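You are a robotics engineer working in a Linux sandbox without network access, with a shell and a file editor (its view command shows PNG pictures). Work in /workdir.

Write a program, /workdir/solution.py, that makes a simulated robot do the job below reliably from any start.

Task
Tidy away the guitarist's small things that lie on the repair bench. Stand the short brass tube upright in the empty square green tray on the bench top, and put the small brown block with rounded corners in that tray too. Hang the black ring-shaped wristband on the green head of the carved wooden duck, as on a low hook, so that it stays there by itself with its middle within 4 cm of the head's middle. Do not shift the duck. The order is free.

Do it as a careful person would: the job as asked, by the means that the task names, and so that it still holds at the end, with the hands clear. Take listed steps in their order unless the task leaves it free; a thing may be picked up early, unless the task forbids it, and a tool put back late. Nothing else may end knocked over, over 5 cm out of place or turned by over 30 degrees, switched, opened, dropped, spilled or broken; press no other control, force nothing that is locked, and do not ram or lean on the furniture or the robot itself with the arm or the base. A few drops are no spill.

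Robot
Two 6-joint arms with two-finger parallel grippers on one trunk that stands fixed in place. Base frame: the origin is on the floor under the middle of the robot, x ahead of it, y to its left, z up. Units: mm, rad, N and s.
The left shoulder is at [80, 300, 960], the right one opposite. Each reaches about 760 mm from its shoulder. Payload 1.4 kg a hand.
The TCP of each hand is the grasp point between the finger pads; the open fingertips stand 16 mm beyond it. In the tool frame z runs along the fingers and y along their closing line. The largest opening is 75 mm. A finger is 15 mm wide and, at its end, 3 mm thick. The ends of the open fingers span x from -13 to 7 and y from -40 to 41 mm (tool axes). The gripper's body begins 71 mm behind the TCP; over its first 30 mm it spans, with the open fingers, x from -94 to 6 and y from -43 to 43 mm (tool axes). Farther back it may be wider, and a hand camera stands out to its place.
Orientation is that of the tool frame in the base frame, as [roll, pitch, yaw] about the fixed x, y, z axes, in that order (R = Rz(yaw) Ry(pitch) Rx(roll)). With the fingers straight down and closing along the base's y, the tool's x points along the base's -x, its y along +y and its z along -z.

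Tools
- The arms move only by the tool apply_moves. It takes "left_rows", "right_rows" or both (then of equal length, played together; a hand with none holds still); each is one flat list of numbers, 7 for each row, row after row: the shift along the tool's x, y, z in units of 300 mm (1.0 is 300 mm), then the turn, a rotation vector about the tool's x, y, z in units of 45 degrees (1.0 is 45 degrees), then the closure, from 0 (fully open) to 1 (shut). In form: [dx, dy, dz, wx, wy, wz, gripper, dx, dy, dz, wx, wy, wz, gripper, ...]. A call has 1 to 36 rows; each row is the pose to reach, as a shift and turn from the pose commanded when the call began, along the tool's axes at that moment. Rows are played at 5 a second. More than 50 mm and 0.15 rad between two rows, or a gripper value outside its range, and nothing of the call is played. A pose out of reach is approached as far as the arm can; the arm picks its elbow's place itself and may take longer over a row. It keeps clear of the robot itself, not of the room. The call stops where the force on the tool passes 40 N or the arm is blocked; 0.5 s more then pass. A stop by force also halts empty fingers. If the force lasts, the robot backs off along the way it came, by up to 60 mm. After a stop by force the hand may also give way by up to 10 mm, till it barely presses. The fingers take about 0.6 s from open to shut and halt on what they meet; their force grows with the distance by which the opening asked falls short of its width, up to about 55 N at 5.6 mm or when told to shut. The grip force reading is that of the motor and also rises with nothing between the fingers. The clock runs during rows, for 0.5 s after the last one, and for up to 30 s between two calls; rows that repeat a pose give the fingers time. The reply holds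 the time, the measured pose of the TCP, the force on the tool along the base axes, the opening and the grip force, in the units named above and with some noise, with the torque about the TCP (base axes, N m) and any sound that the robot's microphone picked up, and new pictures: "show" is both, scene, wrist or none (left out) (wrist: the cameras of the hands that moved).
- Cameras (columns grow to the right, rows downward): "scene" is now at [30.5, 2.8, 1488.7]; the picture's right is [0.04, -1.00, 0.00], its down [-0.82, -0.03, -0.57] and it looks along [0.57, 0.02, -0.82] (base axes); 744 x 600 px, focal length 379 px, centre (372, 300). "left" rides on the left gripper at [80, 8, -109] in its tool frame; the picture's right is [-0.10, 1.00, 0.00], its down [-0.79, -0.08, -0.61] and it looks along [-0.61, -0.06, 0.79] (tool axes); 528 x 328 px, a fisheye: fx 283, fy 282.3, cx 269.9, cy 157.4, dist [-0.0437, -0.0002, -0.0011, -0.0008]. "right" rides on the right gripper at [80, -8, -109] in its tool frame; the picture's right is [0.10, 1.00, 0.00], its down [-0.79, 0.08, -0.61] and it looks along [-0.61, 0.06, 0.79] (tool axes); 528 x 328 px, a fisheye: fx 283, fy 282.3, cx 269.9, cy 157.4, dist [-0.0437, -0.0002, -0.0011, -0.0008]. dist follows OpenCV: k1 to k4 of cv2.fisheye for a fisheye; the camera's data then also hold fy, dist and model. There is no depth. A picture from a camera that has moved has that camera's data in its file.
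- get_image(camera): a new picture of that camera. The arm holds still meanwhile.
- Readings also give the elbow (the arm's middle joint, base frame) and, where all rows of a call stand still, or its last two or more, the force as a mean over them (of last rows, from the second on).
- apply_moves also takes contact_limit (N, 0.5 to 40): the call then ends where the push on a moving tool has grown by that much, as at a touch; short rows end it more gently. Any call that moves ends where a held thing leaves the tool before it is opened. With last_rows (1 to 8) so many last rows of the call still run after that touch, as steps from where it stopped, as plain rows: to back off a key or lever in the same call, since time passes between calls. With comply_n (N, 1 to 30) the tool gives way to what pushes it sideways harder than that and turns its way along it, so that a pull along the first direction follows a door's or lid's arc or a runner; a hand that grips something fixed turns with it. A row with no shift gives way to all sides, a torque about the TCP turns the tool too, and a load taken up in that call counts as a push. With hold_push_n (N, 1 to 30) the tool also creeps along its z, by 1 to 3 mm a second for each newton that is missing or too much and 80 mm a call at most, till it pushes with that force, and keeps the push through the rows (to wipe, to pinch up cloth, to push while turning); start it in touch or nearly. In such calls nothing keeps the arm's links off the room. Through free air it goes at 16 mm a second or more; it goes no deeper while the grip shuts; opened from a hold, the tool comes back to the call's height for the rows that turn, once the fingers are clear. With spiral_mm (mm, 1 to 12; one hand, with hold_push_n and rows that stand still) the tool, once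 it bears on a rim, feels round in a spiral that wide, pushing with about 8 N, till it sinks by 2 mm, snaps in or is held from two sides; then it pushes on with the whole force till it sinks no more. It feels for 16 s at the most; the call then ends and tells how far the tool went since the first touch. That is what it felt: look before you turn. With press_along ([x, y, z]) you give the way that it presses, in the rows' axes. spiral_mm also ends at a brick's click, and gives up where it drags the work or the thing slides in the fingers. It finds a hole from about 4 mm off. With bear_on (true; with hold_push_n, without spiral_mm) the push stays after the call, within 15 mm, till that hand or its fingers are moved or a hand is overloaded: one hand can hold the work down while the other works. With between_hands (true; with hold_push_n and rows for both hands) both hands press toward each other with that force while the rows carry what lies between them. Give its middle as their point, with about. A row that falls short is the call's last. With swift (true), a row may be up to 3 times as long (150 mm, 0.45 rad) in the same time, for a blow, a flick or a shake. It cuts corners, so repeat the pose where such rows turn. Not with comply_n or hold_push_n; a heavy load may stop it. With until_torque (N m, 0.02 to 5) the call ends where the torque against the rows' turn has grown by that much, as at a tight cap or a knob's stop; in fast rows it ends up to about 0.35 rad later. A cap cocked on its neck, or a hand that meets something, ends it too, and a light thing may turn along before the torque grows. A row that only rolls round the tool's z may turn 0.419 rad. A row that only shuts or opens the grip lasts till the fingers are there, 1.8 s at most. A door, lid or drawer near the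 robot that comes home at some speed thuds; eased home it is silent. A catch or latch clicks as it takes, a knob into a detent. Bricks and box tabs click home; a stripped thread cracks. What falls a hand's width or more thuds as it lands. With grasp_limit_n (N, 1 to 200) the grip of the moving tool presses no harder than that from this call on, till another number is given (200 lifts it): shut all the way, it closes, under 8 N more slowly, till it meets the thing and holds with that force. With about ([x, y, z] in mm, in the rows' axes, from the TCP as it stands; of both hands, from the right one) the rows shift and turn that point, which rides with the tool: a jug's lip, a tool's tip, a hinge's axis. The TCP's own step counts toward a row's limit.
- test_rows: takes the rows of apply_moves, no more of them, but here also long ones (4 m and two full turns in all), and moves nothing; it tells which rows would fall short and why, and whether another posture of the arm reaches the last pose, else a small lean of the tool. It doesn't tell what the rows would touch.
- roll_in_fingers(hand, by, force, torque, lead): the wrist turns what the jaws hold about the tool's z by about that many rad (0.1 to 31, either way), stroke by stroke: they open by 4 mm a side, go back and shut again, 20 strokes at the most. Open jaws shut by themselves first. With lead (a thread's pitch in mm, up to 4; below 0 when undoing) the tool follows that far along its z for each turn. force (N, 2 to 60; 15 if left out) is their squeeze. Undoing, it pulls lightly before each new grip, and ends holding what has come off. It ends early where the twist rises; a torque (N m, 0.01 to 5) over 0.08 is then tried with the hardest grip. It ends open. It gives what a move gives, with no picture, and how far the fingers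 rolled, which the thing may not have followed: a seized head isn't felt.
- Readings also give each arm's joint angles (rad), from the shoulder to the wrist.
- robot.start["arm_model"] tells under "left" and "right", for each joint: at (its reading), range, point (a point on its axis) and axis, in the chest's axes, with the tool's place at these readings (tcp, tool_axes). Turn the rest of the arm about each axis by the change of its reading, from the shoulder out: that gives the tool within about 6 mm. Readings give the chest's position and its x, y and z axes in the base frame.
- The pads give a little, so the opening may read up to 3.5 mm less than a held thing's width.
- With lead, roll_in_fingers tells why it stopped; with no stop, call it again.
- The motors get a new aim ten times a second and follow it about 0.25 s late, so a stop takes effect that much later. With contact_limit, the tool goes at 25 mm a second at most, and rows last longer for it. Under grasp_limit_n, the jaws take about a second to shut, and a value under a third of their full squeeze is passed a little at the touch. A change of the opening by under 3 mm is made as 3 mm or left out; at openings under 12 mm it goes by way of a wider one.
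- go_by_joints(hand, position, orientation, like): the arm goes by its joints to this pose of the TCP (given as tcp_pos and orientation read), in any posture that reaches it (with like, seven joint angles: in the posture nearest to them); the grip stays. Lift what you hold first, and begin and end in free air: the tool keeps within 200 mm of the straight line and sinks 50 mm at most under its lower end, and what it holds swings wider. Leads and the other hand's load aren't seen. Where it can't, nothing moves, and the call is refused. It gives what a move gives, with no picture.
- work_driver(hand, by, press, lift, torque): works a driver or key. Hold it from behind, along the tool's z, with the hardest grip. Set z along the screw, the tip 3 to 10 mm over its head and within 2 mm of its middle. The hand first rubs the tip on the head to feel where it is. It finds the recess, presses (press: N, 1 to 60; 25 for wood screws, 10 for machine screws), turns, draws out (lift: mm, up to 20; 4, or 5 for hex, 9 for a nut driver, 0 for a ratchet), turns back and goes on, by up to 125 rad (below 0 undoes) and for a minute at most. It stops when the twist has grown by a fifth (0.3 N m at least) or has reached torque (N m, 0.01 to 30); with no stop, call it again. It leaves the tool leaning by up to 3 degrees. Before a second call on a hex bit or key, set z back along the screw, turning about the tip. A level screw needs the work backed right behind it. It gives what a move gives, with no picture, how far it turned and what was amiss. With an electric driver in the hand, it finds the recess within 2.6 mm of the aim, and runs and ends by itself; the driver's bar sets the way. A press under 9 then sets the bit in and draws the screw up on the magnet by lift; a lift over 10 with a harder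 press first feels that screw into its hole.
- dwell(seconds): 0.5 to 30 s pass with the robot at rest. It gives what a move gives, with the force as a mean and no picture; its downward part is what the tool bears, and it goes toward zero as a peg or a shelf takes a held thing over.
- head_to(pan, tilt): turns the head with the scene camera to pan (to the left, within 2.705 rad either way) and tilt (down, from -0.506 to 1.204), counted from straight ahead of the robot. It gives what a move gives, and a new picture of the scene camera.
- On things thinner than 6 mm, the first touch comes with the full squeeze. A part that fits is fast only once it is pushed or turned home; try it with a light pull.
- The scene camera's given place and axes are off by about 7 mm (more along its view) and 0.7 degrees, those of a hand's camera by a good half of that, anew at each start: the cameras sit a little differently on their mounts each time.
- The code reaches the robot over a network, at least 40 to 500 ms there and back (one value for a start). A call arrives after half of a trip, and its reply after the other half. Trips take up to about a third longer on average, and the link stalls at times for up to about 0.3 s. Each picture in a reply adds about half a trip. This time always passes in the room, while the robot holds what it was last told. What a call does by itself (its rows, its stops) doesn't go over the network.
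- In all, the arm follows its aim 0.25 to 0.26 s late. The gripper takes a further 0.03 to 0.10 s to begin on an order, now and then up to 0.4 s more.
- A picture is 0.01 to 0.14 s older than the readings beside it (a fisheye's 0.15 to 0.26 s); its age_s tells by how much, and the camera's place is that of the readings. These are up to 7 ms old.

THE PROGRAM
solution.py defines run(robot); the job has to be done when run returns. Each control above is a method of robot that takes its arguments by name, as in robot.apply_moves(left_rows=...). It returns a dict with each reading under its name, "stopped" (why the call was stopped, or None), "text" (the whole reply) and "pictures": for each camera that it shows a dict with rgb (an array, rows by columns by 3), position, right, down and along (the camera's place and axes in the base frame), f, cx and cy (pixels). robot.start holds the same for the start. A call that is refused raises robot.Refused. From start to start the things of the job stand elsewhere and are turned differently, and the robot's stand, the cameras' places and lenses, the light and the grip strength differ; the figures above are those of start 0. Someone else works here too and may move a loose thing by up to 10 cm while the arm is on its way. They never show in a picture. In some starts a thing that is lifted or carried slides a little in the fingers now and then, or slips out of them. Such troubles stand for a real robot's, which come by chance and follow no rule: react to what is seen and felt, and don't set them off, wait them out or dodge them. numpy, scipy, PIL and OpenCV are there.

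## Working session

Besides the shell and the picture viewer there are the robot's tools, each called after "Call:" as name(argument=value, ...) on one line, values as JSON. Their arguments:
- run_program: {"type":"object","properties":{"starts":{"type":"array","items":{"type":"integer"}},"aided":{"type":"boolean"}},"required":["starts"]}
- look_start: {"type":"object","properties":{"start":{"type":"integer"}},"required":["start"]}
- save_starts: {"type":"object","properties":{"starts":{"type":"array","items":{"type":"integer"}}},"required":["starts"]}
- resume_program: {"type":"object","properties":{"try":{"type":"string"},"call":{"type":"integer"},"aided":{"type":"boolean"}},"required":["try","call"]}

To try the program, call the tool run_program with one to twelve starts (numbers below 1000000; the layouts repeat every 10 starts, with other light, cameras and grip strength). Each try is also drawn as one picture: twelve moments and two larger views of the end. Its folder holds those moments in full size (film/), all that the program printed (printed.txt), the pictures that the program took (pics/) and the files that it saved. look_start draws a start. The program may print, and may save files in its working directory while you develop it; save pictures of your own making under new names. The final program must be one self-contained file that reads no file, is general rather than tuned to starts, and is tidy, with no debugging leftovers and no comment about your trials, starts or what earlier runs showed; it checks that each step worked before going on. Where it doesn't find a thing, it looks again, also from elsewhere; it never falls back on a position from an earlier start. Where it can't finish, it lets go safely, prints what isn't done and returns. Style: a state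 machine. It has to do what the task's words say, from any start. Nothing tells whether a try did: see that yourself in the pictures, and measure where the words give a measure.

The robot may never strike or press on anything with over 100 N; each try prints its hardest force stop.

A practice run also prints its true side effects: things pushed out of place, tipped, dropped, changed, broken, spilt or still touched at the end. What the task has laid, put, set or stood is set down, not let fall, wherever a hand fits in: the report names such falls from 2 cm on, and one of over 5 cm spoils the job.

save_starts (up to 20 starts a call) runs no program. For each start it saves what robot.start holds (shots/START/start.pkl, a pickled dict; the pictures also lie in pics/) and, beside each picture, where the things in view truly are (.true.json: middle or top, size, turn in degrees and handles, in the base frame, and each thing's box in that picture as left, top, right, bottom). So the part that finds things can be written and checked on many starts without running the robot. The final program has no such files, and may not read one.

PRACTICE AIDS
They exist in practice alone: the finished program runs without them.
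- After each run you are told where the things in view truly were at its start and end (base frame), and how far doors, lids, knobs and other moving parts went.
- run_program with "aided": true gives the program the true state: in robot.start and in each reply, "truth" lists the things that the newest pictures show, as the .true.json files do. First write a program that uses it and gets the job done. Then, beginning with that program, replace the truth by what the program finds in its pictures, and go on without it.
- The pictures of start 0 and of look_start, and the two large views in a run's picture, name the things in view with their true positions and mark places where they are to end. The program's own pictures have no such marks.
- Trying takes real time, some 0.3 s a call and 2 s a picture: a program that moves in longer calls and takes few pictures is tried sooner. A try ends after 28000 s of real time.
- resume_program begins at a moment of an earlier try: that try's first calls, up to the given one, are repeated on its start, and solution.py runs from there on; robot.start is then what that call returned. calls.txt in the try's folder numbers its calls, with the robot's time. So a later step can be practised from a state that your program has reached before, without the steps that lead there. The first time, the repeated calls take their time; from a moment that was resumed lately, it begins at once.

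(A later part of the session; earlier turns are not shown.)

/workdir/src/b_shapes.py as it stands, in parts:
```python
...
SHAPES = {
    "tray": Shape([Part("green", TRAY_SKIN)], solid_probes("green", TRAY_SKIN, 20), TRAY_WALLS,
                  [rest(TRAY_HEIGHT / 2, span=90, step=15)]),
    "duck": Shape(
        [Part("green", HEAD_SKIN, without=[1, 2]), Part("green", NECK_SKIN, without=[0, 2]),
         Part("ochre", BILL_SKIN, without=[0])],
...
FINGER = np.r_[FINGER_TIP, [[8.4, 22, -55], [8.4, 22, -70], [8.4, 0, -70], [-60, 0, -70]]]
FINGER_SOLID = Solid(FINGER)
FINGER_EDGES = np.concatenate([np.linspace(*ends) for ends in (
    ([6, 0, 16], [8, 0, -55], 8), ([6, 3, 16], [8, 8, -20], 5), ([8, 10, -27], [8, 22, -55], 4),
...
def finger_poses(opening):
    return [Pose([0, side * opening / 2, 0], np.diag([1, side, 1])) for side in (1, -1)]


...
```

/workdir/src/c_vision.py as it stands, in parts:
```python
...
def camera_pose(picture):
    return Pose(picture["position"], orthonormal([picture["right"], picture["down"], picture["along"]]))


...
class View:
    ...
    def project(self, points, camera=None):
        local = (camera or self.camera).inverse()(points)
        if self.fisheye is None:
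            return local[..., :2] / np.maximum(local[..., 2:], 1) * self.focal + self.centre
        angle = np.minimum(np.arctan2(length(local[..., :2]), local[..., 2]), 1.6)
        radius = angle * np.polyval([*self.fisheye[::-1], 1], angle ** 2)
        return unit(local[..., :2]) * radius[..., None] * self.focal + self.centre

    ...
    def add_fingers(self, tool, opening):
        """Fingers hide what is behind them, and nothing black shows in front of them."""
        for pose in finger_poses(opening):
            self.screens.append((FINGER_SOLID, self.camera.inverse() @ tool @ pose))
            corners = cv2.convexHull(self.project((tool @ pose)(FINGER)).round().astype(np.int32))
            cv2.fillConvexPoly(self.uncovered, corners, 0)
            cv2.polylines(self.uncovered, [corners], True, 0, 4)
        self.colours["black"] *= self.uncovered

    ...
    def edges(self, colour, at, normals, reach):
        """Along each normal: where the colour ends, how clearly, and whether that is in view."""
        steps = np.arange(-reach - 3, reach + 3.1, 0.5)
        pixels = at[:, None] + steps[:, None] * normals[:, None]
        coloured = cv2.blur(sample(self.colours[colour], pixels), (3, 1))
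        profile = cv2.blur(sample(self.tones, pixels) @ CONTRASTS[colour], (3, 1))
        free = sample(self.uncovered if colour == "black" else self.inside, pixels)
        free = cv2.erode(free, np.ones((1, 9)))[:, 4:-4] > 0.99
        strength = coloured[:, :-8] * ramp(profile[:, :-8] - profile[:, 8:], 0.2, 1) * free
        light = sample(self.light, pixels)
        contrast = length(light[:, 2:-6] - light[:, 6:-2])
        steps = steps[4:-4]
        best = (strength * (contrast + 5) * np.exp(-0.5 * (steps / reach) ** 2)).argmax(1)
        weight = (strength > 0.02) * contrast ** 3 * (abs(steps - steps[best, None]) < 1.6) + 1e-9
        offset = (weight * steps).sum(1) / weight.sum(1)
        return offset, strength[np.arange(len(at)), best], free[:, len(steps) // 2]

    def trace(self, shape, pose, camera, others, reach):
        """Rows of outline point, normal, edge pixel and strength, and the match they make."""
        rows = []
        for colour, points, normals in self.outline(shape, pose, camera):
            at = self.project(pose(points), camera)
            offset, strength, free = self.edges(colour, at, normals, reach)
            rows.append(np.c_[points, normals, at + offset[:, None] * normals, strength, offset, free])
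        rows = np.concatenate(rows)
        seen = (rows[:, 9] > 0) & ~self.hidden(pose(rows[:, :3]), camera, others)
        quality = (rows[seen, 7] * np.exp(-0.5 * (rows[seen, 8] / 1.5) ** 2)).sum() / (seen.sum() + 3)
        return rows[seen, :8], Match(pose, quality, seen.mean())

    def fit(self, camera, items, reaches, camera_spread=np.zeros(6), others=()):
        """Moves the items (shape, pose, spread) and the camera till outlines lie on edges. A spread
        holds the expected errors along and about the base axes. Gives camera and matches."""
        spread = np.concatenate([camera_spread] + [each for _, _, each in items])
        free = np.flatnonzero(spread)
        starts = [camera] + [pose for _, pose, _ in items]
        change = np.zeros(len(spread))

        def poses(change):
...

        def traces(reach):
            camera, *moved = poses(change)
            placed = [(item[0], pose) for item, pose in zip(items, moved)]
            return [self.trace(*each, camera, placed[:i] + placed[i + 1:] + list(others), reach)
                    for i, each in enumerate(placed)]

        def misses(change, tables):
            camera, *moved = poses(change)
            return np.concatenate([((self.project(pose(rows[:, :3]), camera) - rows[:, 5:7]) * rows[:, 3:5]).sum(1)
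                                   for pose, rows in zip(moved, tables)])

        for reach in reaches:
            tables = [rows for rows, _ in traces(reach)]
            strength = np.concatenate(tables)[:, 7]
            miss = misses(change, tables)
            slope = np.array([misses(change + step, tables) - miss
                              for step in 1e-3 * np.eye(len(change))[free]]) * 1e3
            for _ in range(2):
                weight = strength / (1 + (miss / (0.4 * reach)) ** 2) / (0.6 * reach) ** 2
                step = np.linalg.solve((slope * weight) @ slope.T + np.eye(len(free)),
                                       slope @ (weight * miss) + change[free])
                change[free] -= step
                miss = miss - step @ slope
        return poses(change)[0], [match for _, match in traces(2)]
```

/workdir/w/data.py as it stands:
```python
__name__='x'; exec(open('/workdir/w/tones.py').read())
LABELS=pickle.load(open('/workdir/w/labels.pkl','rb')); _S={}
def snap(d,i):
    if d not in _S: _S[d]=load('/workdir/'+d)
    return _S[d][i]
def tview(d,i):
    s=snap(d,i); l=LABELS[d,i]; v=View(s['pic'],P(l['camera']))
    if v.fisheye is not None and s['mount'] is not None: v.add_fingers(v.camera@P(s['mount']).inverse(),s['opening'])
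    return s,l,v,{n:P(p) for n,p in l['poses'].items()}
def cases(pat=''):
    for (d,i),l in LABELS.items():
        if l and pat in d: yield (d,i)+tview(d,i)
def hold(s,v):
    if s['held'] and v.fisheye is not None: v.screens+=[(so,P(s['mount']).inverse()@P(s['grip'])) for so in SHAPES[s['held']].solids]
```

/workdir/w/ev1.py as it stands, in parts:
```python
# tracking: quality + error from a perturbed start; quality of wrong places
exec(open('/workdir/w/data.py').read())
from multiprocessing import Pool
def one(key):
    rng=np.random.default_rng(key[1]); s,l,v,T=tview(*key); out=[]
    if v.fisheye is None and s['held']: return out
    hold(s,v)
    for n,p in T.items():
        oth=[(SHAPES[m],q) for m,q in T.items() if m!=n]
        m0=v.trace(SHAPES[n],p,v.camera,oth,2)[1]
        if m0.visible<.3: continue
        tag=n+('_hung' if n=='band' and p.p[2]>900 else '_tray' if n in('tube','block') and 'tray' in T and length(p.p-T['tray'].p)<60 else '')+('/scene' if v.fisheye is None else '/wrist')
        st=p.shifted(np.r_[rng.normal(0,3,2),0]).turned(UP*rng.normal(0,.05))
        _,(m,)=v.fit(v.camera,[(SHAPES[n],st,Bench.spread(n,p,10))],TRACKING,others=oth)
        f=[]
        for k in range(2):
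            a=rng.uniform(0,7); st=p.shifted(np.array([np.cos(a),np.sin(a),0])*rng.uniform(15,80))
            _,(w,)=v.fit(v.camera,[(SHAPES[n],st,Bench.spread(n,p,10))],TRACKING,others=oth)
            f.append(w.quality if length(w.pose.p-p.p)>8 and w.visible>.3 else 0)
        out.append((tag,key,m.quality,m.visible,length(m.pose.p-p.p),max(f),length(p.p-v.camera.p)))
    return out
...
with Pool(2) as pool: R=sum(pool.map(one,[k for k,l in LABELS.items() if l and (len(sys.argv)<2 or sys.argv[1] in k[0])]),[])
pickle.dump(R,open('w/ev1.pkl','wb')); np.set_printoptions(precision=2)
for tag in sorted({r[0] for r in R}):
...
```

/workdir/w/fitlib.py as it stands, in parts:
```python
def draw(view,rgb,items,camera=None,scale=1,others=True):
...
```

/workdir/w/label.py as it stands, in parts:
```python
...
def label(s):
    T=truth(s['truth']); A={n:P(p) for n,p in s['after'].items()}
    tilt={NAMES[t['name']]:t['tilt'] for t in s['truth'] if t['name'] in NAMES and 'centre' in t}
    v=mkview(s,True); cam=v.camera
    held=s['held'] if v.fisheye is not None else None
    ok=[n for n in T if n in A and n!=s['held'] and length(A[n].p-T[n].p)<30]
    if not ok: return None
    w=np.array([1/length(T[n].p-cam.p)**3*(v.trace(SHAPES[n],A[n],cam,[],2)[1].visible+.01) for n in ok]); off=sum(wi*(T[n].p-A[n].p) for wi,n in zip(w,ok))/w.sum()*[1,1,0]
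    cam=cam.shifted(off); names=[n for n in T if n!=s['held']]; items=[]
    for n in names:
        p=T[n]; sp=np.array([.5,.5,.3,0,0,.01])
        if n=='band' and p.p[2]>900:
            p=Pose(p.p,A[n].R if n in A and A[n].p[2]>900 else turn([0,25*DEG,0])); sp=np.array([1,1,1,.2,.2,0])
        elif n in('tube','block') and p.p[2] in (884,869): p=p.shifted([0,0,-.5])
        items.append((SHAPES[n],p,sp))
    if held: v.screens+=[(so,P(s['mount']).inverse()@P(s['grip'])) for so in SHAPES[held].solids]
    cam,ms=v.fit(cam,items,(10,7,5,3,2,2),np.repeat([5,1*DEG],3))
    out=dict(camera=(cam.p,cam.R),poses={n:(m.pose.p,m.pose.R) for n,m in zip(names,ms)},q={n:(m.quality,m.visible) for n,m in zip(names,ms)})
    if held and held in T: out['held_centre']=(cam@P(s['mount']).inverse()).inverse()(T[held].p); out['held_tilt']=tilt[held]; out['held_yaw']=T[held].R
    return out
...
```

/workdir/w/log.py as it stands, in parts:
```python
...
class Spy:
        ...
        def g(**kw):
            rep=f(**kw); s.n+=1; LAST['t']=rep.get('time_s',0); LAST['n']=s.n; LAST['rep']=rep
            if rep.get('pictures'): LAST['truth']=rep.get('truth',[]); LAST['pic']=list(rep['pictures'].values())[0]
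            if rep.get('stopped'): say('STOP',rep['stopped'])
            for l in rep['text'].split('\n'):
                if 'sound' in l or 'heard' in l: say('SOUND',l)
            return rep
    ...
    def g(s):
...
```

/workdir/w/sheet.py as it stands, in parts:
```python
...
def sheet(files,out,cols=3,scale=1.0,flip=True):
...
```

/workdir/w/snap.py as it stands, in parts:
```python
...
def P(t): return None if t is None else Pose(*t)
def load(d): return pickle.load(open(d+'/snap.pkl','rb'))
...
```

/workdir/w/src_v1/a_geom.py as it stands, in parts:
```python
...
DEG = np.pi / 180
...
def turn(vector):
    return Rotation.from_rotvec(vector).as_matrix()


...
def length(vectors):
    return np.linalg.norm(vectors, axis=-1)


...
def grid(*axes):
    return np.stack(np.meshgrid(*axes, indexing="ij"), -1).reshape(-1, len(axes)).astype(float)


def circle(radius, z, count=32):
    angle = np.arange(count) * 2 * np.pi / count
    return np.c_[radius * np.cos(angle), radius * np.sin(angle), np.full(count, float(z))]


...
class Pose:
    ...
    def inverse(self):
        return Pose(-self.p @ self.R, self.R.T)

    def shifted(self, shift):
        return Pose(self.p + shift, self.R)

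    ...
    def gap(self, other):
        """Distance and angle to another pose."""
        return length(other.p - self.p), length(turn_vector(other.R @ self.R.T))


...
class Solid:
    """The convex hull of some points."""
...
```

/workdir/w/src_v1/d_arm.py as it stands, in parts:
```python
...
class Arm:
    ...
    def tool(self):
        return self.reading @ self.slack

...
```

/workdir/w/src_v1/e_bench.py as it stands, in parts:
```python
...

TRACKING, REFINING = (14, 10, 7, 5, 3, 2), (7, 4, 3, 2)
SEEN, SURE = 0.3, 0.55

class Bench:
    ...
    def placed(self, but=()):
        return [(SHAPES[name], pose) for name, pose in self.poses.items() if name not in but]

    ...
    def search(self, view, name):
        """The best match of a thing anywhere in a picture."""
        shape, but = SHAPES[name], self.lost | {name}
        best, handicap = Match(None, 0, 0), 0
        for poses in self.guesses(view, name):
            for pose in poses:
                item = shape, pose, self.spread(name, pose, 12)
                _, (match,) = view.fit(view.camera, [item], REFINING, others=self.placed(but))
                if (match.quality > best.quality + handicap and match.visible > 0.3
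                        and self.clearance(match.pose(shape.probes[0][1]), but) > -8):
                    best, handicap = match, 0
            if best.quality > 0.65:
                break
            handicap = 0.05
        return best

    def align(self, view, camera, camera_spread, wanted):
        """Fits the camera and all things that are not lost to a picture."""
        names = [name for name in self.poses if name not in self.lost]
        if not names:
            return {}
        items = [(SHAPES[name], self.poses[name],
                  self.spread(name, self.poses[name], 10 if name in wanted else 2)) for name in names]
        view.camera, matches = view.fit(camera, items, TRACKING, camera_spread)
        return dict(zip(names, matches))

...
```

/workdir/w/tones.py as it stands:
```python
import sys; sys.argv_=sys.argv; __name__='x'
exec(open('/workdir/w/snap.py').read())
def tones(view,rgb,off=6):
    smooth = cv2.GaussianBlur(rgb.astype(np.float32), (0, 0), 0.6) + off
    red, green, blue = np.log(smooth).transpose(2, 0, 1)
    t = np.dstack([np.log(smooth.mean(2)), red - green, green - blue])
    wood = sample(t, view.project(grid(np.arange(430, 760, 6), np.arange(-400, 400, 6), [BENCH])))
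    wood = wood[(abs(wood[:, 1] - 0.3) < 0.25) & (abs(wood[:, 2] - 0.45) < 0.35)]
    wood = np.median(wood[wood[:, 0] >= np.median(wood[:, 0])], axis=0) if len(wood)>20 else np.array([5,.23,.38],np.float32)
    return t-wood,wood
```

```bash
cd /workdir && cat > w/t6.py <<'EOF'
exec(open('/workdir/w/data.py').read())
R=pickle.load(open('w/ev1.pkl','rb')); ims=[]
lo=sorted([r for r in R if r[2]<.42],key=lambda r:(r[0],r[2]))
print(len(lo))
for r in lo[::max(1,len(lo)//30+1)]:
    s,l,v,T=tview(*r[1]); n=r[0].split('/')[0].split('_')[0]
    im=draw(v,s['pic']['rgb'],[(SHAPES[m],p) for m,p in T.items()],scale=2)
    c=v.project(T[n].p)*2; im=cv2.getRectSubPix(im,(230,190),(round(c[0]),round(c[1])))[::-1,::-1].copy()
    cv2.putText(im,f'{r[1][0][-2:]}:{r[1][1]} {n} q{r[2]:.2f} v{r[3]:.1f} d{r[6]:.0f}',(2,12),0,.42,(255,255,255),1); ims.append(im)
sheet(ims,6)
print([(r[0][:-6],round(r[5],2),round(r[3],1),int(r[6])) for r in R if r[5]>.55])
EOF
python3 w/t6.py | sed 's/np.float64//g'
```

```text
46
[('tube', (0.57), (0.7), 311), ('tube', (0.7), (0.8), 314), ('tray', (0.68), (0.5), 315), ('tube', (0.8), (0.8), 272), ('tube', (0.79), (0.7), 271), ('tray', (0.56), (0.5), 164), ('band_hung', (0.72), (0.7), 316), ('tube', (0.63), (0.8), 309), ('tube', (0.65), (0.7), 306), ('tray', (0.69), (0.5), 109), ('tray', (0.56), (0.7), 368), ('band_hung', (0.57), (0.8), 735), ('block', (0.64), (0.7), 218), ('tube_tray', (0.64), (0.5), 379), ('block', (0.63), (1.0), 245), ('tray', (0.63), (0.7), 344), ('tray', (0.6), (0.8), 212), ('tray', (0.61), (0.8), 214), ('tray', (0.76), (0.5), 112), ('tray', (0.59), (0.5), 199), ('tray', (0.55), (0.7), 113), ('tray', (0.56), (0.5), 193), ('tray', (0.58), (0.5), 193), ('tube_tray', (0.71), (0.4), 395), ('tray', (0.61), (0.5), 187), ('duck', (0.58), (1.0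), 518), ('duck', (0.57), (1.0), 520), ('duck', (0.57), (1.0), 521), ('duck', (0.59), (1.0), 525), ('tube', (0.66), (1.0), 304), ('duck', (0.67), (1.0), 505), ('tray', (0.78), (0.4), 364), ('tube', (0.58), (0.9), 182), ('tray', (0.59), (0.8), 365), ('band_hung', (0.65), (0.6), 478), ('tube_tray', (0.67), (0.5), 224), ('band_hung', (0.63), (0.9), 487), ('band_hung', (0.68), (0.5), 485), ('band_hung', (0.7), (0.6), 485), ('band_hung', (0.7), (0.6), 489), ('tray', (0.55), (0.6), 255), ('tray', (0.56), (0.5), 118), ('tray', (0.65), (0.9), 362), ('tray', (0.82), (0.6), 361), ('tray', (0.56), (0.8), 365), ('tube_tray', (0.6), (0.4), 358), ('tube_tray', (0.76), (0.6), 383), ('tube_tray', (0.62), (0.5), 388), ('tube_tray', (0.62), (0.3), 360), ('tube_tray', (0.56), (0.6), 396), ('tube_tray', (0.57), (0.5), 390), ('band_hung', (0.67), (0.5), 250), ('tube_tray', (0.65), (0.5), 392), ('tube_tray', (0.56), (0.3), 360), ('band_hung', (0.69), (0.5), 248), ('tube', (0.71), (0.8), 213), ('tube', (0.61), (0.8), 213), ('tube', (0.55), (1.0), 220), ('duck', (0.58), (0.9), 307), ('duck', (0.64), (0.9), 309)]
```

View /workdir/w/sheet.png

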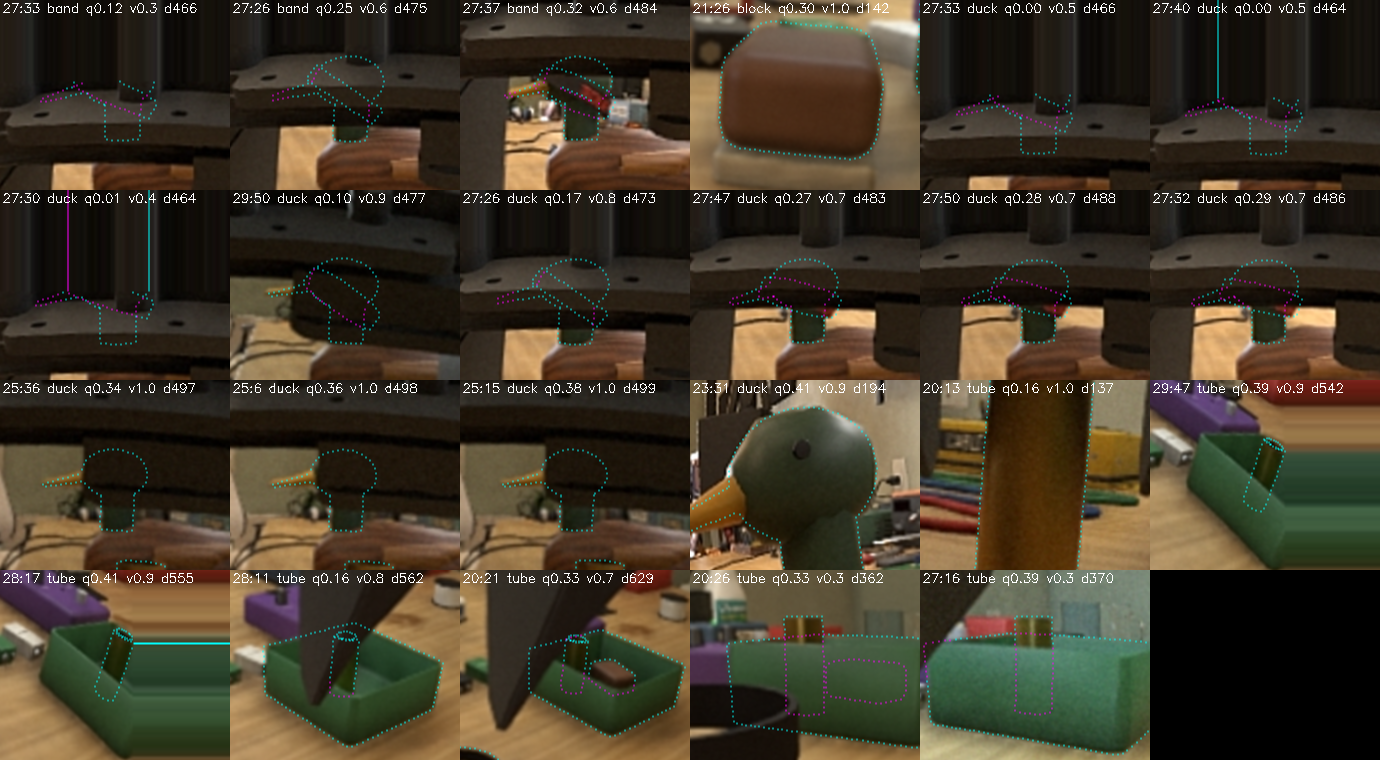

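```bash
cd /workdir && python3 - <<'EOF'
s=open('src/b_shapes.py').read()
s=s.replace('FINGER_SOLID = Solid(FINGER)\n','PALM = grid([-94, 10], [-68, 68], [-57, -110])\nFINGER_SOLID, PALM_SOLID = Solid(FINGER), Solid(PALM)\n')
open('src/b_shapes.py','w').write(s)
s=open('src/c_vision.py').read()
s=s.replace('''        for pose in finger_poses(opening):
            self.screens''','''        self.screens.append((PALM_SOLID, self.camera.inverse() @ tool))
        for pose in finger_poses(opening):
            self.screens''')
s=s.replace('''        quality = (rows[seen, 7] * np.exp(-0.5 * (rows[seen, 8] / 1.5) ** 2)).sum() / (seen.sum() + 3)
''','''        facing = np.c_[np.ones(len(rows)), (rows[:, 3:5] @ circle(1, 0, 12)[:6, :2].T) ** 4][seen]
        support = (rows[seen, 7] * np.exp(-0.5 * (rows[seen, 8] / 1.5) ** 2)) @ facing / (facing.sum(0) + 1.5)
        quality = (support[0] + support.min()) / 2
''')
s=s.replace('def fit(self, camera, items, reaches, camera_spread=np.zeros(6), others=()):','def fit(self, camera, items, camera_spread=np.zeros(6), others=(), rounds=6):')
s=s.replace('''        def traces(reach):''','''        def traces(reaches):''').replace('''list(others), reach)
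                    for i, each''','''list(others), reaches[i])
                    for i, each''')
s=s.replace('''        for reach in reaches:
            tables = [rows for rows, _ in traces(reach)]
''','''        doubts = [(each[0] + camera_spread[0]) / length(pose.p - camera.p) + camera_spread[3] for _, pose, each in items]
        for reaches in np.geomspace(np.clip(1.2 * self.focal[0] * np.array(doubts), 4, 24), 2, rounds):
            tables = [rows for rows, _ in traces(reaches)]
            reach = np.repeat(reaches, [len(rows) for rows in tables])
''')
s=s.replace('for _, match in traces(2)]','for _, match in traces(reaches)]')
s=s.replace('steps = np.arange(-reach - 3, reach + 3.1, 0.5)','steps = np.arange(-round(2 * reach) - 6, round(2 * reach) + 7) / 2')
open('src/c_vision.py','w').write(s)
s=open('src/e_bench.py').read()
s=s.replace('[item], REFINING, others=self.placed(but))','[item], others=self.placed(but), rounds=4)').replace('items, TRACKING, camera_spread','items, camera_spread').replace('TRACKING, REFINING = (14, 10, 7, 5, 3, 2), (7, 4, 3, 2)\n','')
open('src/e_bench.py','w').write(s)
s=open('w/ev1.py').read().replace(',TRACKING,',',')
s=s.replace("    hold(s,v)\n","    if v.fisheye is not None and s['mount'] is None: return out\n    hold(s,v); A={n:P(p).shifted(v.camera.p-s['camera_after'][0]) for n,p in s['after'].items() if n=='tray' and n not in T}\n")
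s=s.replace("if m!=n]","if m!=n]+[(SHAPES[m],q) for m,q in A.items()]")
s=s.replace("'/scene' if v.fisheye is None else '/wrist'","'/scene' if v.fisheye is None else '/near' if length(p.p-v.camera.p)<270 else '/far'")
open('w/ev1.py','w').write(s)
s=open('w/label.py').read().replace('(10,7,5,3,2,2),','')
open('w/label.py','w').write(s)
EOF
python3 w/label.py redo; python3 w/ev1.py
```

```text
435 0
band/far            81 q [0.7  0.75 0.8  0.85] err [0.2 0.5 1.2] false [0.08 0.15 0.25 0.37]
band/near           66 q [0.63 0.66 0.76 0.84] err [0.1 0.3 0.6] false [0.05 0.12 0.2  0.27]
band/scene          49 q [0.49 0.52 0.57 0.63] err [0.3 0.4 0.7] false [0.06 0.09 0.1  0.16]
band_hung/far        1 q [0.8 0.8 0.8 0.8] err [0.8 0.8 0.8] false [0.68 0.68 0.68 0.68]
band_hung/near      16 q [0.34 0.36 0.45 0.51] err [0.6 2.9 6.3] false [0.14 0.32 0.42 0.44]
band_hung/scene     26 q [0.58 0.6  0.67 0.71] err [1.5 2.8 4.3] false [0.09 0.28 0.45 0.53]
block/far           17 q [0.69 0.71 0.81 0.87] err [0.2 0.7 1. ] false [0.09 0.22 0.34 0.44]
block/near         148 q [0.42 0.52 0.6  0.73] err [0.2 0.9 2.8] false [0.08 0.26 0.37 0.59]
block/scene         68 q [0.78 0.79 0.81 0.86] err [0.4 0.7 0.9] false [0.08 0.23 0.28 0.34]
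block_tray/far      13 q [0.42 0.43 0.46 0.64] err [0.9 1.3 1.3] false [0.04 0.17 0.29 0.36]
block_tray/near      4 q [0.75 0.75 0.77 0.85] err [0.2 0.3 0.3] false [0.02 0.06 0.07 0.07]
block_tray/scene     7 q [0.6  0.6  0.61 0.76] err [1.2 1.5 1.8] false [0.16 0.46 0.51 0.52]
duck/far            26 q [0.47 0.47 0.51 0.54] err [3.1 6.5 7.7] false [0.02 0.51 0.55 0.57]
duck/near           58 q [0.34 0.36 0.43 0.61] err [0.1 2.7 7.6] false [0.01 0.15 0.2  0.41]
duck/scene          75 q [0.62 0.63 0.67 0.71] err [0.4 0.7 1. ] false [0.03 0.12 0.2  0.24]
tray/far           137 q [0.66 0.74 0.79 0.84] err [0.4 1.4 3.2] false [0.2  0.36 0.46 0.79]
tray/near          130 q [0.47 0.57 0.65 0.73] err [ 0.2  0.8 18.7] false [0.17 0.32 0.4  0.53]
tray/scene          75 q [0.84 0.85 0.88 0.91] err [0.4 0.5 0.6] false [0.18 0.26 0.31 0.54]
tube/far            50 q [0.44 0.49 0.6  0.75] err [0.9 1.7 3.1] false [0.02 0.37 0.61 0.7 ]
tube/near           69 q [0.37 0.44 0.55 0.65] err [0.1 0.5 3.3] false [0.06 0.27 0.38 0.41]
tube/scene          45 q [0.72 0.72 0.73 0.75] err [0.2 0.4 1.5] false [0.05 0.21 0.22 0.22]
tube_tray/far       66 q [0.3  0.34 0.46 0.53] err [ 1.5  5.3 13.4] false [0.07 0.47 0.6  0.69]
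tube_tray/near      30 q [0.32 0.36 0.48 0.77] err [0.1 2.9 9.5] false [0.09 0.26 0.29 0.37]
tube_tray/scene     30 q [0.68 0.68 0.7  0.76] err [0.5 0.9 1. ] false [0.12 0.33 0.34 0.37]
```

```bash
cd /workdir && cat > w/t6.py <<'EOF'
exec(open('/workdir/w/data.py').read())
R=pickle.load(open('w/ev1.pkl','rb')); ims=[]
def show(v,rgb,n,T,scale=2,size=(345,260)):
    im=cv2.resize(np.ascontiguousarray(rgb[...,::-1]),None,fx=scale,fy=scale,interpolation=cv2.INTER_CUBIC)
    rows,_=v.trace(SHAPES[n],T[n],v.camera,[(SHAPES[m],q) for m,q in T.items() if m!=n],2); at=v.project(T[n](rows[:,:3]))
    for a,r in zip(at,rows):
        q=r[7]*np.exp(-.5*(length(a-r[5:7])/1.5)**2); cv2.circle(im,tuple(((a+.5)*scale-.5).round().astype(int).tolist()),1,(0,int(255*q),int(255*(1-q))),-1)
    c=v.project(T[n].p)*scale; return cv2.getRectSubPix(im,size,(round(c[0]),round(c[1])))[::-1,::-1].copy()
if len(sys.argv)>1:
  for tag in sys.argv[1:]:
    for r in sorted([r for r in R if r[0]==tag],key=lambda r:r[2])[:8:2]:
        s,l,v,T=tview(*r[1]); hold(s,v); n=r[0].split('/')[0].split('_')[0]; im=show(v,s['pic']['rgb'],n,T)
        cv2.putText(im,f'{r[1][0][-2:]}:{r[1][1]} {n} q{r[2]:.2f} v{r[3]:.1f} d{r[6]:.0f} e{r[4]:.1f}',(2,12),0,.42,(255,255,255),1); ims.append(im)
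  sheet(ims,4)
EOF
python3 w/t6.py duck/near tube/near band_hung/near block/near
```

```text
(no output)
```

View /workdir/w/sheet.png

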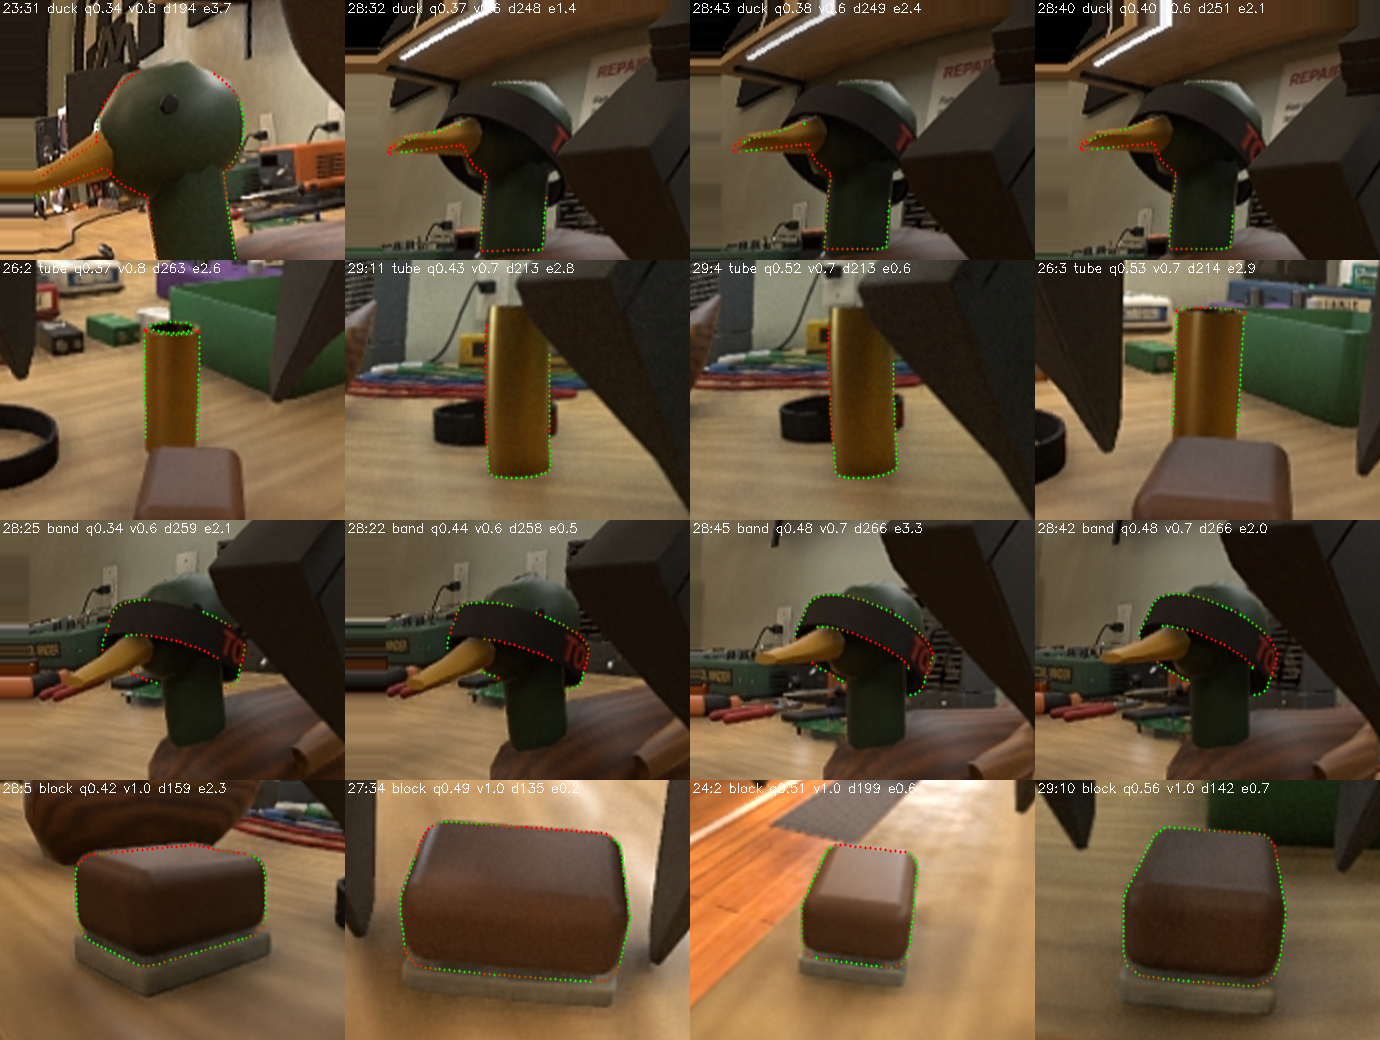

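```bash
cd /workdir && cat > w/t7.py <<'EOF'
exec(open('/workdir/w/data.py').read())
last={}; X=[]
for (d,i),l in LABELS.items():
    s=snap(d,i)
    if 'dist' not in s['pic'] or sum(q>.5 and v>.4 for q,v in l['q'].values())<2: continue
    nom=camera_pose(s['pic']); tr=P(l['camera']); side=(P(s['tool']).inverse()@P(s['camera'])).p[1]>0 if s['mount'] is None else None
    key=(d,None if s['mount'] is None else tuple(s['mount'][0].round(2)))
    if s['mount'] is None: pend=(nom,tr); continue
    if key not in last: last[key]=pend
    n0,t0=last[key]; pred=nom@n0.inverse()@t0; g=n0.gap(nom); e=pred.gap(tr); X.append((g[0],g[1]/DEG,e[0],e[1]/DEG,abs(pred.p[2]-tr.p[2]))); last[key]=(nom,tr)
X=np.array(X); m=X[:,0]+3*X[:,1]
for a,b in ((0,20),(20,50),(50,120),(120,250),(250,400),(400,2000)):
    Y=X[(m>=a)&(m<b)]; print(a,b,len(Y),'pos',np.percentile(Y[:,2],[50,90,100]),'ang',np.percentile(Y[:,3],[50,90,100]),'z',np.percentile(Y[:,4],[50,90,100]))
EOF
python3 w/t7.py
```

```text
0 20 37 pos [1.  2.1 2.8] ang [0.1 0.4 0.5] z [0.4 1.3 2.5]
20 50 56 pos [1.6 2.4 4. ] ang [0.3 0.5 1.6] z [0.7 1.8 2.5]
50 120 103 pos [1.4 2.4 4.9] ang [0.3 0.6 0.9] z [0.6 1.2 2.7]
120 250 12 pos [ 5.4  9.6 10. ] ang [1.  1.8 2.2] z [2.1 4.2 8.3]
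250 400 33 pos [ 4.9 10.6 18.6] ang [0.8 3.6 4.5] z [ 1.9  8.2 10.3]
400 2000 2 pos [4.8 4.9 5. ] ang [2.7 4.  4.4] z [1.3 1.7 1.8]
```

```bash
cd /workdir && cat > w/ev2.py <<'EOF'
# in-hand fit from the true centre (+ perturbation)
exec(open('/workdir/w/t6.py').read().split('if len(sys.argv)>1')[0])
rng=np.random.default_rng(0); ims=[]; first={}
for d,i,s,l,v,T in cases(sys.argv[1] if len(sys.argv)>1 else ''):
    n=s['held']
    if 'held_centre' not in l or n=='band': continue
    mount=P(s['mount']); tool=v.camera@mount.inverse(); g=P(s['grip'])
    k=(d,n); first.setdefault(k,g); g=Pose(l['held_centre'],first[k].R)
    oth=[(SHAPES[m],tool.inverse()@p) for m,p in T.items()]
    sp=np.array([4,1.5,4,.05,.15,.05]); vis=v.trace(SHAPES[n],g,mount,oth,2)[1].visible
    res=[]
    for k in range(3):
        st=Pose(np.array([1,0,1])*rng.normal(0,3,3),turn([0,rng.normal(0,.1),0]))@g
        _,(m,)=v.fit(mount,[(SHAPES[n],st,sp)],others=oth); W=tool@m.pose
        res.append(f'q{m.quality:.2f} e{length(m.pose.p-g.p):.1f} t{np.arccos(abs(W.R[2,2]))/DEG-l["held_tilt"]:+.0f}')
    if n=='block' or vis<.5 or i%3==0: print(d[-2:],i,n,f'v{vis:.2f}',' | '.join(res))
    if n=='block' and vis>.2 or i%4==0 and vis>.2:
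        im=show(v,s['pic']['rgb'],n,{**T,n:W},1.5,(230,230)); cv2.putText(im,f'{d[-2:]}:{i}',(2,12),0,.42,(255,255,255),1); ims.append(im)
sheet(ims[:24],6)
EOF
python3 w/ev2.py
```

```text
t0 6 block v0.90 q0.45 e3.2 t+1 | q0.46 e1.8 t+0 | q0.44 e3.4 t+1
t0 7 block v0.90 q0.35 e6.3 t+2 | q0.54 e0.2 t-1 | q0.52 e2.8 t-0
t0 8 block v0.42 q0.50 e3.3 t+4 | q0.47 e3.4 t+5 | q0.46 e2.5 t+4
t0 9 block v0.88 q0.53 e3.3 t+3 | q0.52 e4.0 t+3 | q0.49 e2.3 t+2
t0 10 block v0.90 q0.28 e5.7 t+13 | q0.63 e4.8 t+9 | q0.62 e4.7 t+9
t0 11 block v0.90 q0.70 e3.4 t+6 | q0.50 e3.8 t+10 | q0.69 e3.7 t+5
t0 12 block v0.42 q0.49 e3.8 t+5 | q0.39 e3.6 t+8 | q0.48 e2.7 t+1
t0 18 tube v0.68 q0.70 e2.5 t+6 | q0.70 e2.5 t+6 | q0.70 e1.1 t+0
t0 19 tube v0.15 q0.00 e7.0 t-1 | q0.42 e2.5 t+6 | q0.57 e3.6 t+5
t0 20 tube v0.14 q0.31 e1.9 t+8 | q0.00 e4.5 t+0 | q0.00 e3.8 t+0
20 5 block v0.78 q0.37 e10.5 t+12 | q0.46 e10.0 t+28 | q0.41 e10.0 t+11
20 6 block v0.76 q0.24 e4.5 t-11 | q0.25 e1.8 t-10 | q0.50 e2.3 t-3
20 7 block v0.00 q0.00 e2.7 t+1 | q0.00 e2.1 t-11 | q0.00 e5.1 t-4
20 8 block v0.00 q0.00 e5.9 t-10 | q0.00 e3.3 t-9 | q0.00 e7.2 t-9
20 9 block v0.00 q0.00 e2.1 t-9 | q0.00 e2.4 t-10 | q0.00 e5.2 t-3
20 15 tube v0.70 q0.58 e2.9 t+7 | q0.63 e1.1 t+1 | q0.62 e1.0 t+0
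20 16 tube v0.39 q0.56 e2.8 t+17 | q0.58 e3.1 t+7 | q0.60 e4.7 t+5
20 17 tube v0.20 q0.52 e0.4 t+8 | q0.51 e1.2 t+3 | q0.14 e10.2 t+6
20 18 tube v0.40 q0.54 e3.2 t+7 | q0.56 e2.3 t+17 | q0.56 e3.7 t+7
20 19 tube v0.00 q0.00 e4.2 t+3 | q0.00 e4.8 t+11 | q0.00 e3.8 t+2
21 6 tube v0.66 q0.63 e1.4 t-2 | q0.62 e1.4 t-1 | q0.19 e3.0 t+2
21 7 tube v0.23 q0.60 e2.5 t+5 | q0.49 e2.9 t-2 | q0.11 e3.9 t-3
21 8 tube v0.28 q0.48 e3.5 t+15 | q0.68 e3.1 t+5 | q0.67 e3.3 t+4
21 9 tube v0.30 q0.65 e4.2 t-2 | q0.20 e4.9 t+0 | q0.64 e2.7 t+1
21 10 tube v0.13 q0.32 e1.7 t-2 | q0.36 e2.4 t+7 | q0.33 e1.5 t-2
22 9 tube v0.13 q0.23 e5.8 t+2 | q0.21 e3.6 t+4 | q0.21 e3.6 t+3
22 12 tube v0.63 q0.54 e1.8 t-2 | q0.54 e1.8 t-1 | q0.54 e1.9 t-2
22 13 tube v0.46 q0.55 e4.2 t+3 | q0.56 e3.1 t-1 | q0.55 e4.5 t+2
22 14 tube v0.40 q0.57 e5.1 t-2 | q0.54 e1.0 t-7 | q0.55 e3.9 t-3
22 15 tube v0.30 q0.52 e1.8 t+3 | q0.53 e3.5 t-6 | q0.50 e2.0 t+6
22 18 tube v0.13 q0.19 e2.6 t+3 | q0.02 e5.1 t+6 | q0.30 e3.6 t-0
22 20 tube v0.13 q0.22 e2.8 t+1 | q0.22 e1.5 t-2 | q0.22 e4.9 t+2
22 21 tube v0.64 q0.49 e3.9 t-13 | q0.54 e0.9 t-1 | q0.54 e1.0 t-2
22 22 tube v0.28 q0.51 e0.9 t-6 | q0.50 e1.0 t-8 | q0.50 e0.6 t-10
22 24 tube v0.45 q0.48 e2.1 t-2 | q0.47 e1.9 t-3 | q0.47 e0.6 t-10
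23 9 tube v0.61 q0.69 e1.7 t-0 | q0.69 e1.5 t-1 | q0.69 e1.6 t-1
23 11 tube v0.19 q0.36 e2.5 t+3 | q0.39 e1.7 t+1 | q0.39 e3.3 t+4
23 12 tube v0.00 q0.00 e1.0 t+5 | q0.00 e4.1 t+0 | q0.00 e2.9 t+1
23 13 tube v0.00 q0.19 e3.5 t+4 | q0.00 e2.0 t+1 | q0.21 e3.1 t+1
23 24 block v0.81 q0.52 e1.5 t+0 | q0.50 e1.0 t-0 | q0.55 e3.0 t+1
23 25 block v0.85 q0.62 e2.7 t+2 | q0.61 e3.3 t+1 | q0.45 e8.8 t+4
23 26 block v0.28 q0.45 e3.6 t+4 | q0.36 e2.2 t+6 | q0.37 e1.5 t+5
23 27 block v0.00 q0.00 e6.4 t+1 | q0.00 e2.5 t+4 | q0.01 e2.1 t+8
26 5 block v0.87 q0.50 e2.9 t+11 | q0.49 e1.4 t+1 | q0.42 e3.4 t+1
26 6 block v0.89 q0.63 e4.4 t+3 | q0.31 e4.9 t-0 | q0.61 e3.3 t-3
26 7 block v0.91 q0.57 e6.0 t-4 | q0.58 e4.7 t-4 | q0.56 e1.4 t-3
26 8 block v0.38 q0.13 e1.7 t-2 | q0.14 e2.7 t+3 | q0.14 e5.5 t-3
27 9 tube v0.66 q0.60 e0.8 t+1 | q0.60 e1.2 t+1 | q0.60 e0.9 t+1
27 12 tube v0.43 q0.60 e2.6 t-3 | q0.26 e5.7 t+2 | q0.61 e2.9 t+1
28 6 tube v0.65 q0.72 e2.3 t+5 | q0.73 e1.0 t+1 | q0.74 e1.2 t+2
28 8 tube v0.20 q0.51 e3.6 t-1 | q0.08 e7.1 t+6 | q0.51 e4.1 t+6
28 9 tube v0.13 q0.00 e5.5 t+9 | q0.24 e1.3 t+1 | q0.26 e3.2 t+4
29 36 tube v0.65 q0.77 e4.6 t+0 | q0.77 e4.6 t+0 | q0.77 e4.6 t-0
29 37 tube v0.36 q0.62 e4.5 t+2 | q0.62 e4.8 t+2 | q0.62 e4.2 t+1
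```

View /workdir/w/sheet.png

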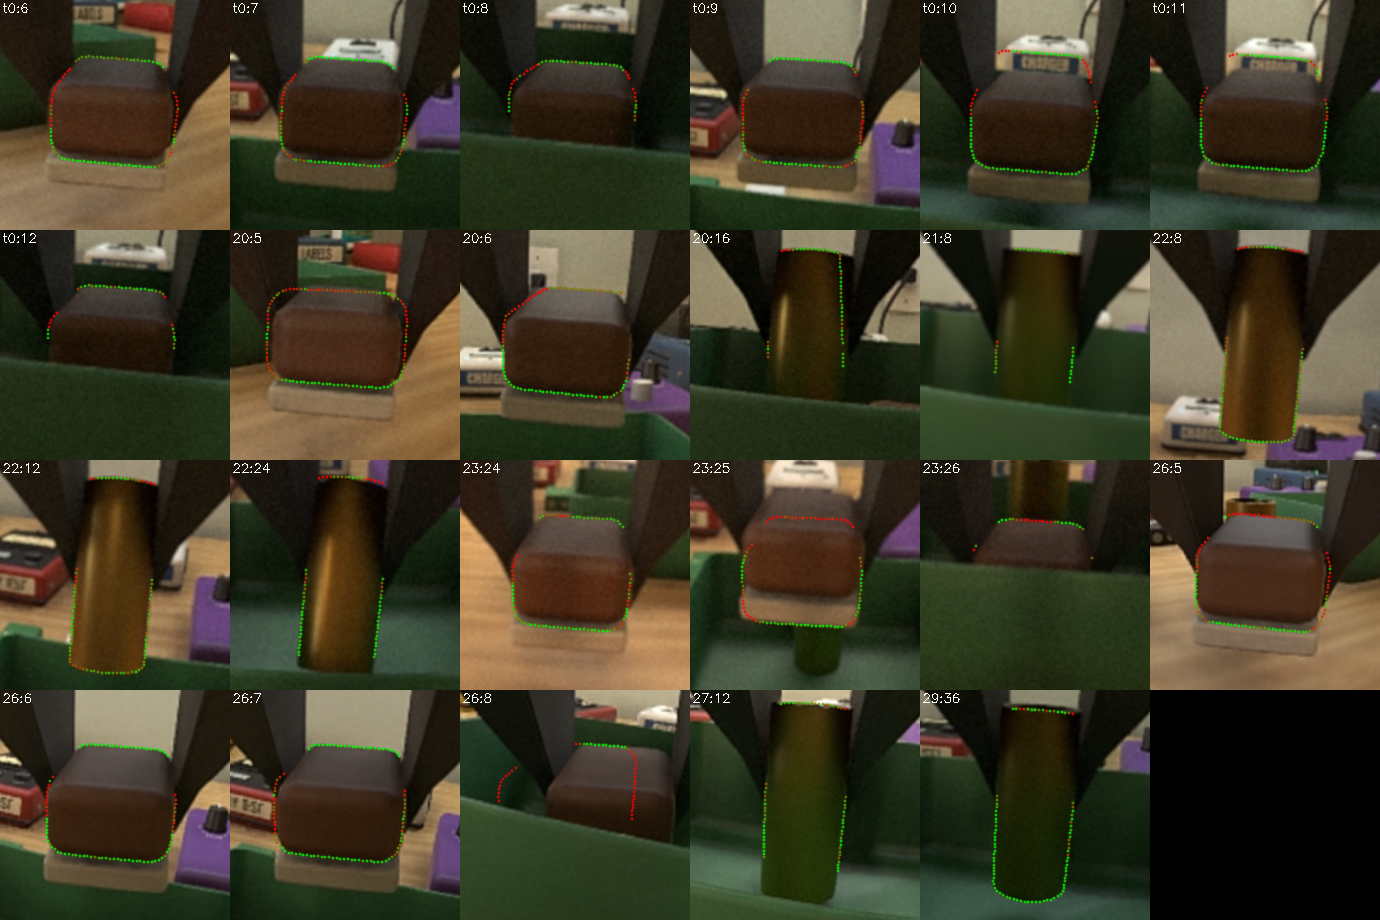

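```bash
cd /workdir && cat > solution.py <<'EOF'
import numpy as np
from scipy.spatial.transform import Rotation
def run(robot):
    r=robot.start; side='right'
    R=Rotation.from_euler('xyz',r[side+'_orientation']).as_matrix(); down=(-R[2]).tolist()
    def go(n,shift=0,c=1.0,**k):
        rows=[]
        for i in range(n): rows+=[float(x) for x in np.array(down)*shift/300*(i+1)/n]+[0,0,0,c]
        r=robot.apply_moves(right_rows=rows,show='wrist',**k)
        print(r['time_s'],r[side+'_tcp_pos'],r[side+'_ft_force'],r['stopped'],[(t['centre'],t['tilt']) for t in r['truth'] if t['name']=='brass slide']); return r
    go(1)
    r=go(6,hold_push_n=2,press_along=down); print(r['text'][:60],[l for l in r['text'].split('\n') if 'push' in l])
    go(6,hold_push_n=2,press_along=down)
    go(6,hold_push_n=2,press_along=down)
    go(3)
    go(5,c=.4)
    go(4,-20,c=.4)
EOF
```

```text
(no output)
```

Call:
resume_program(try="011_start0", call=90, aided=true)

```text
start 0: the program ran to its end; ended at 157 s after 7 calls; force stops 0; side effects: none; picture: runs/013_start0/film.png
truly, at the start (base frame, mm): brass slide middle [654.0, -57.0, 880.0], turned -162.0 degrees; green tested tray top [620.0, -270.0, 853.0], turned 0.0 degrees; felt waxing block middle [452.0, -204.0, 865.0], turned 136.0 degrees; wristband middle [580.0, -40.0, 857.0], turned 0.0 degrees; carved duck middle [563.0, 150.0, 918.0], turned 0.0 degrees; green tested tray middle [620.0, -270.0, 875.0], turned 0.0 degrees; red instrument lead plug middle [710.0, 298.0, 857.0], turned 0.0 degrees; guitar lead far plug middle [555.0, 578.0, 857.0], turned -1.0 degrees; rechargeable battery middle [734.0, -236.0, 859.0], turned 99.0 degrees; fuzz pedal foot button middle [748.0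, -350.0, 897.0], slid to -0.0 (shut 0.0, open 3.0); red instrument lead far plug middle [750.0, 288.0, 857.0], turned 0.0 degrees; rechargeable battery middle [734.0, -188.0, 859.0], turned 94.0 degrees; nine volt battery middle [734.0, -140.0, 859.0], turned 89.0 degrees; red instrument lead middle [730.0, 124.0, 854.0]; blue instrument lead plug middle [785.0, 298.0, 857.0], turned 0.0 degrees; fuzz pedal middle [790.0, -350.0, 870.0], turned -90.0 degrees
truly, at the end (base frame, mm): brass slide middle [602.0, -286.0, 884.0], turned -169.0 degrees; green tested tray top [620.0, -270.0, 853.0], turned 0.0 degrees; felt waxing block middle [640.0, -268.0, 869.0], turned -177.0 degrees; wristband middle [580.0, -40.0, 857.0], turned 0.0 degrees; carved duck middle [563.0, 150.0, 918.0], turned 0.0 degrees; green tested tray middle [620.0, -270.0, 875.0], turned 0.0 degrees; rechargeable battery middle [734.0, -236.0, 859.0], turned 99.0 degrees; fuzz pedal foot button middle [748.0, -350.0, 897.0], slid to -0.0 (shut 0.0, open 3.0); rechargeable battery middle [734.0, -188.0, 859.0], turned 94.0 degrees; nine volt battery middle [734.0, -140.0, 859.0], turned 89.0 degrees; fuzz pedal middle [790.0, -350.0, 870.0], turned -90.0 degrees; fuzz pedal fuzz knob middle [802.0, -324.0, 899.0], turned to 135.0 degrees (shut 0.0, open 270.0); fuzz pedal level knob middle [802.0, -376.0, 899.0], turned to 135.0 degrees (shut 0.0, open 270.0); nine volt battery middle [734.0, -93.0, 859.0], turned 84.0 degrees; battery tester middle [890.0, -130.0, 867.0], turned -90.0 degrees; guitar lead far plug middle [555.0, 578.0, 857.0], turned -1.0 degrees
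truly, parts that move: fuzz pedal foot button slides from 0 (shut) to 3 (open) mm: -0 at the start, -0 to -0 on the way, -0 at the end; fuzz pedal fuzz knob turns from 0 (shut) to 270 (open) degrees: 135 at the start, 135 to 135 on the way, 135 at the end; fuzz pedal level knob turns from 0 (shut) to 270 (open) degrees: 135 at the start, 135 to 135 on the way, 135 at the end; battery tester test button slides from 0 (shut) to 3 (open) mm: -0 at the start, -0 to -0 on the way, -0 at the end
146.2 [596.6, -285.1, 916.4] [0.3, -0.1, 0.8] None [([593.0, -287.0, 895.0], 1)]
148.1 [599.3, -285.2, 905.9] [-0.1, -0.6, 2.4] None [([596.0, -286.0, 884.0], 1)]
time_s: 148.1
left_tcp_pos: [300.1, 400.6, 1041.6]
left_orie []
150.0 [602.6, -285.1, 905.7] [-0.7, -0.9, 4.9] None [([600.0, -286.0, 884.0], 1)]
151.9 [604.2, -285.1, 905.4] [-0.8, -0.5, 4.0] None [([601.0, -286.0, 884.0], 1)]
153.2 [604.3, -285.1, 905.4] [-0.9, -0.1, 4.1] None [([601.0, -286.0, 884.0], 1)]
155.6 [604.6, -285.4, 906.5] [0.1, -0.9, 0.1] None [([602.0, -286.0, 884.0], 0)]
157.1 [596.3, -284.8, 900.9] [0.2, 0.0, -1.3] None [([602.0, -286.0, 884.0], 0)]
```

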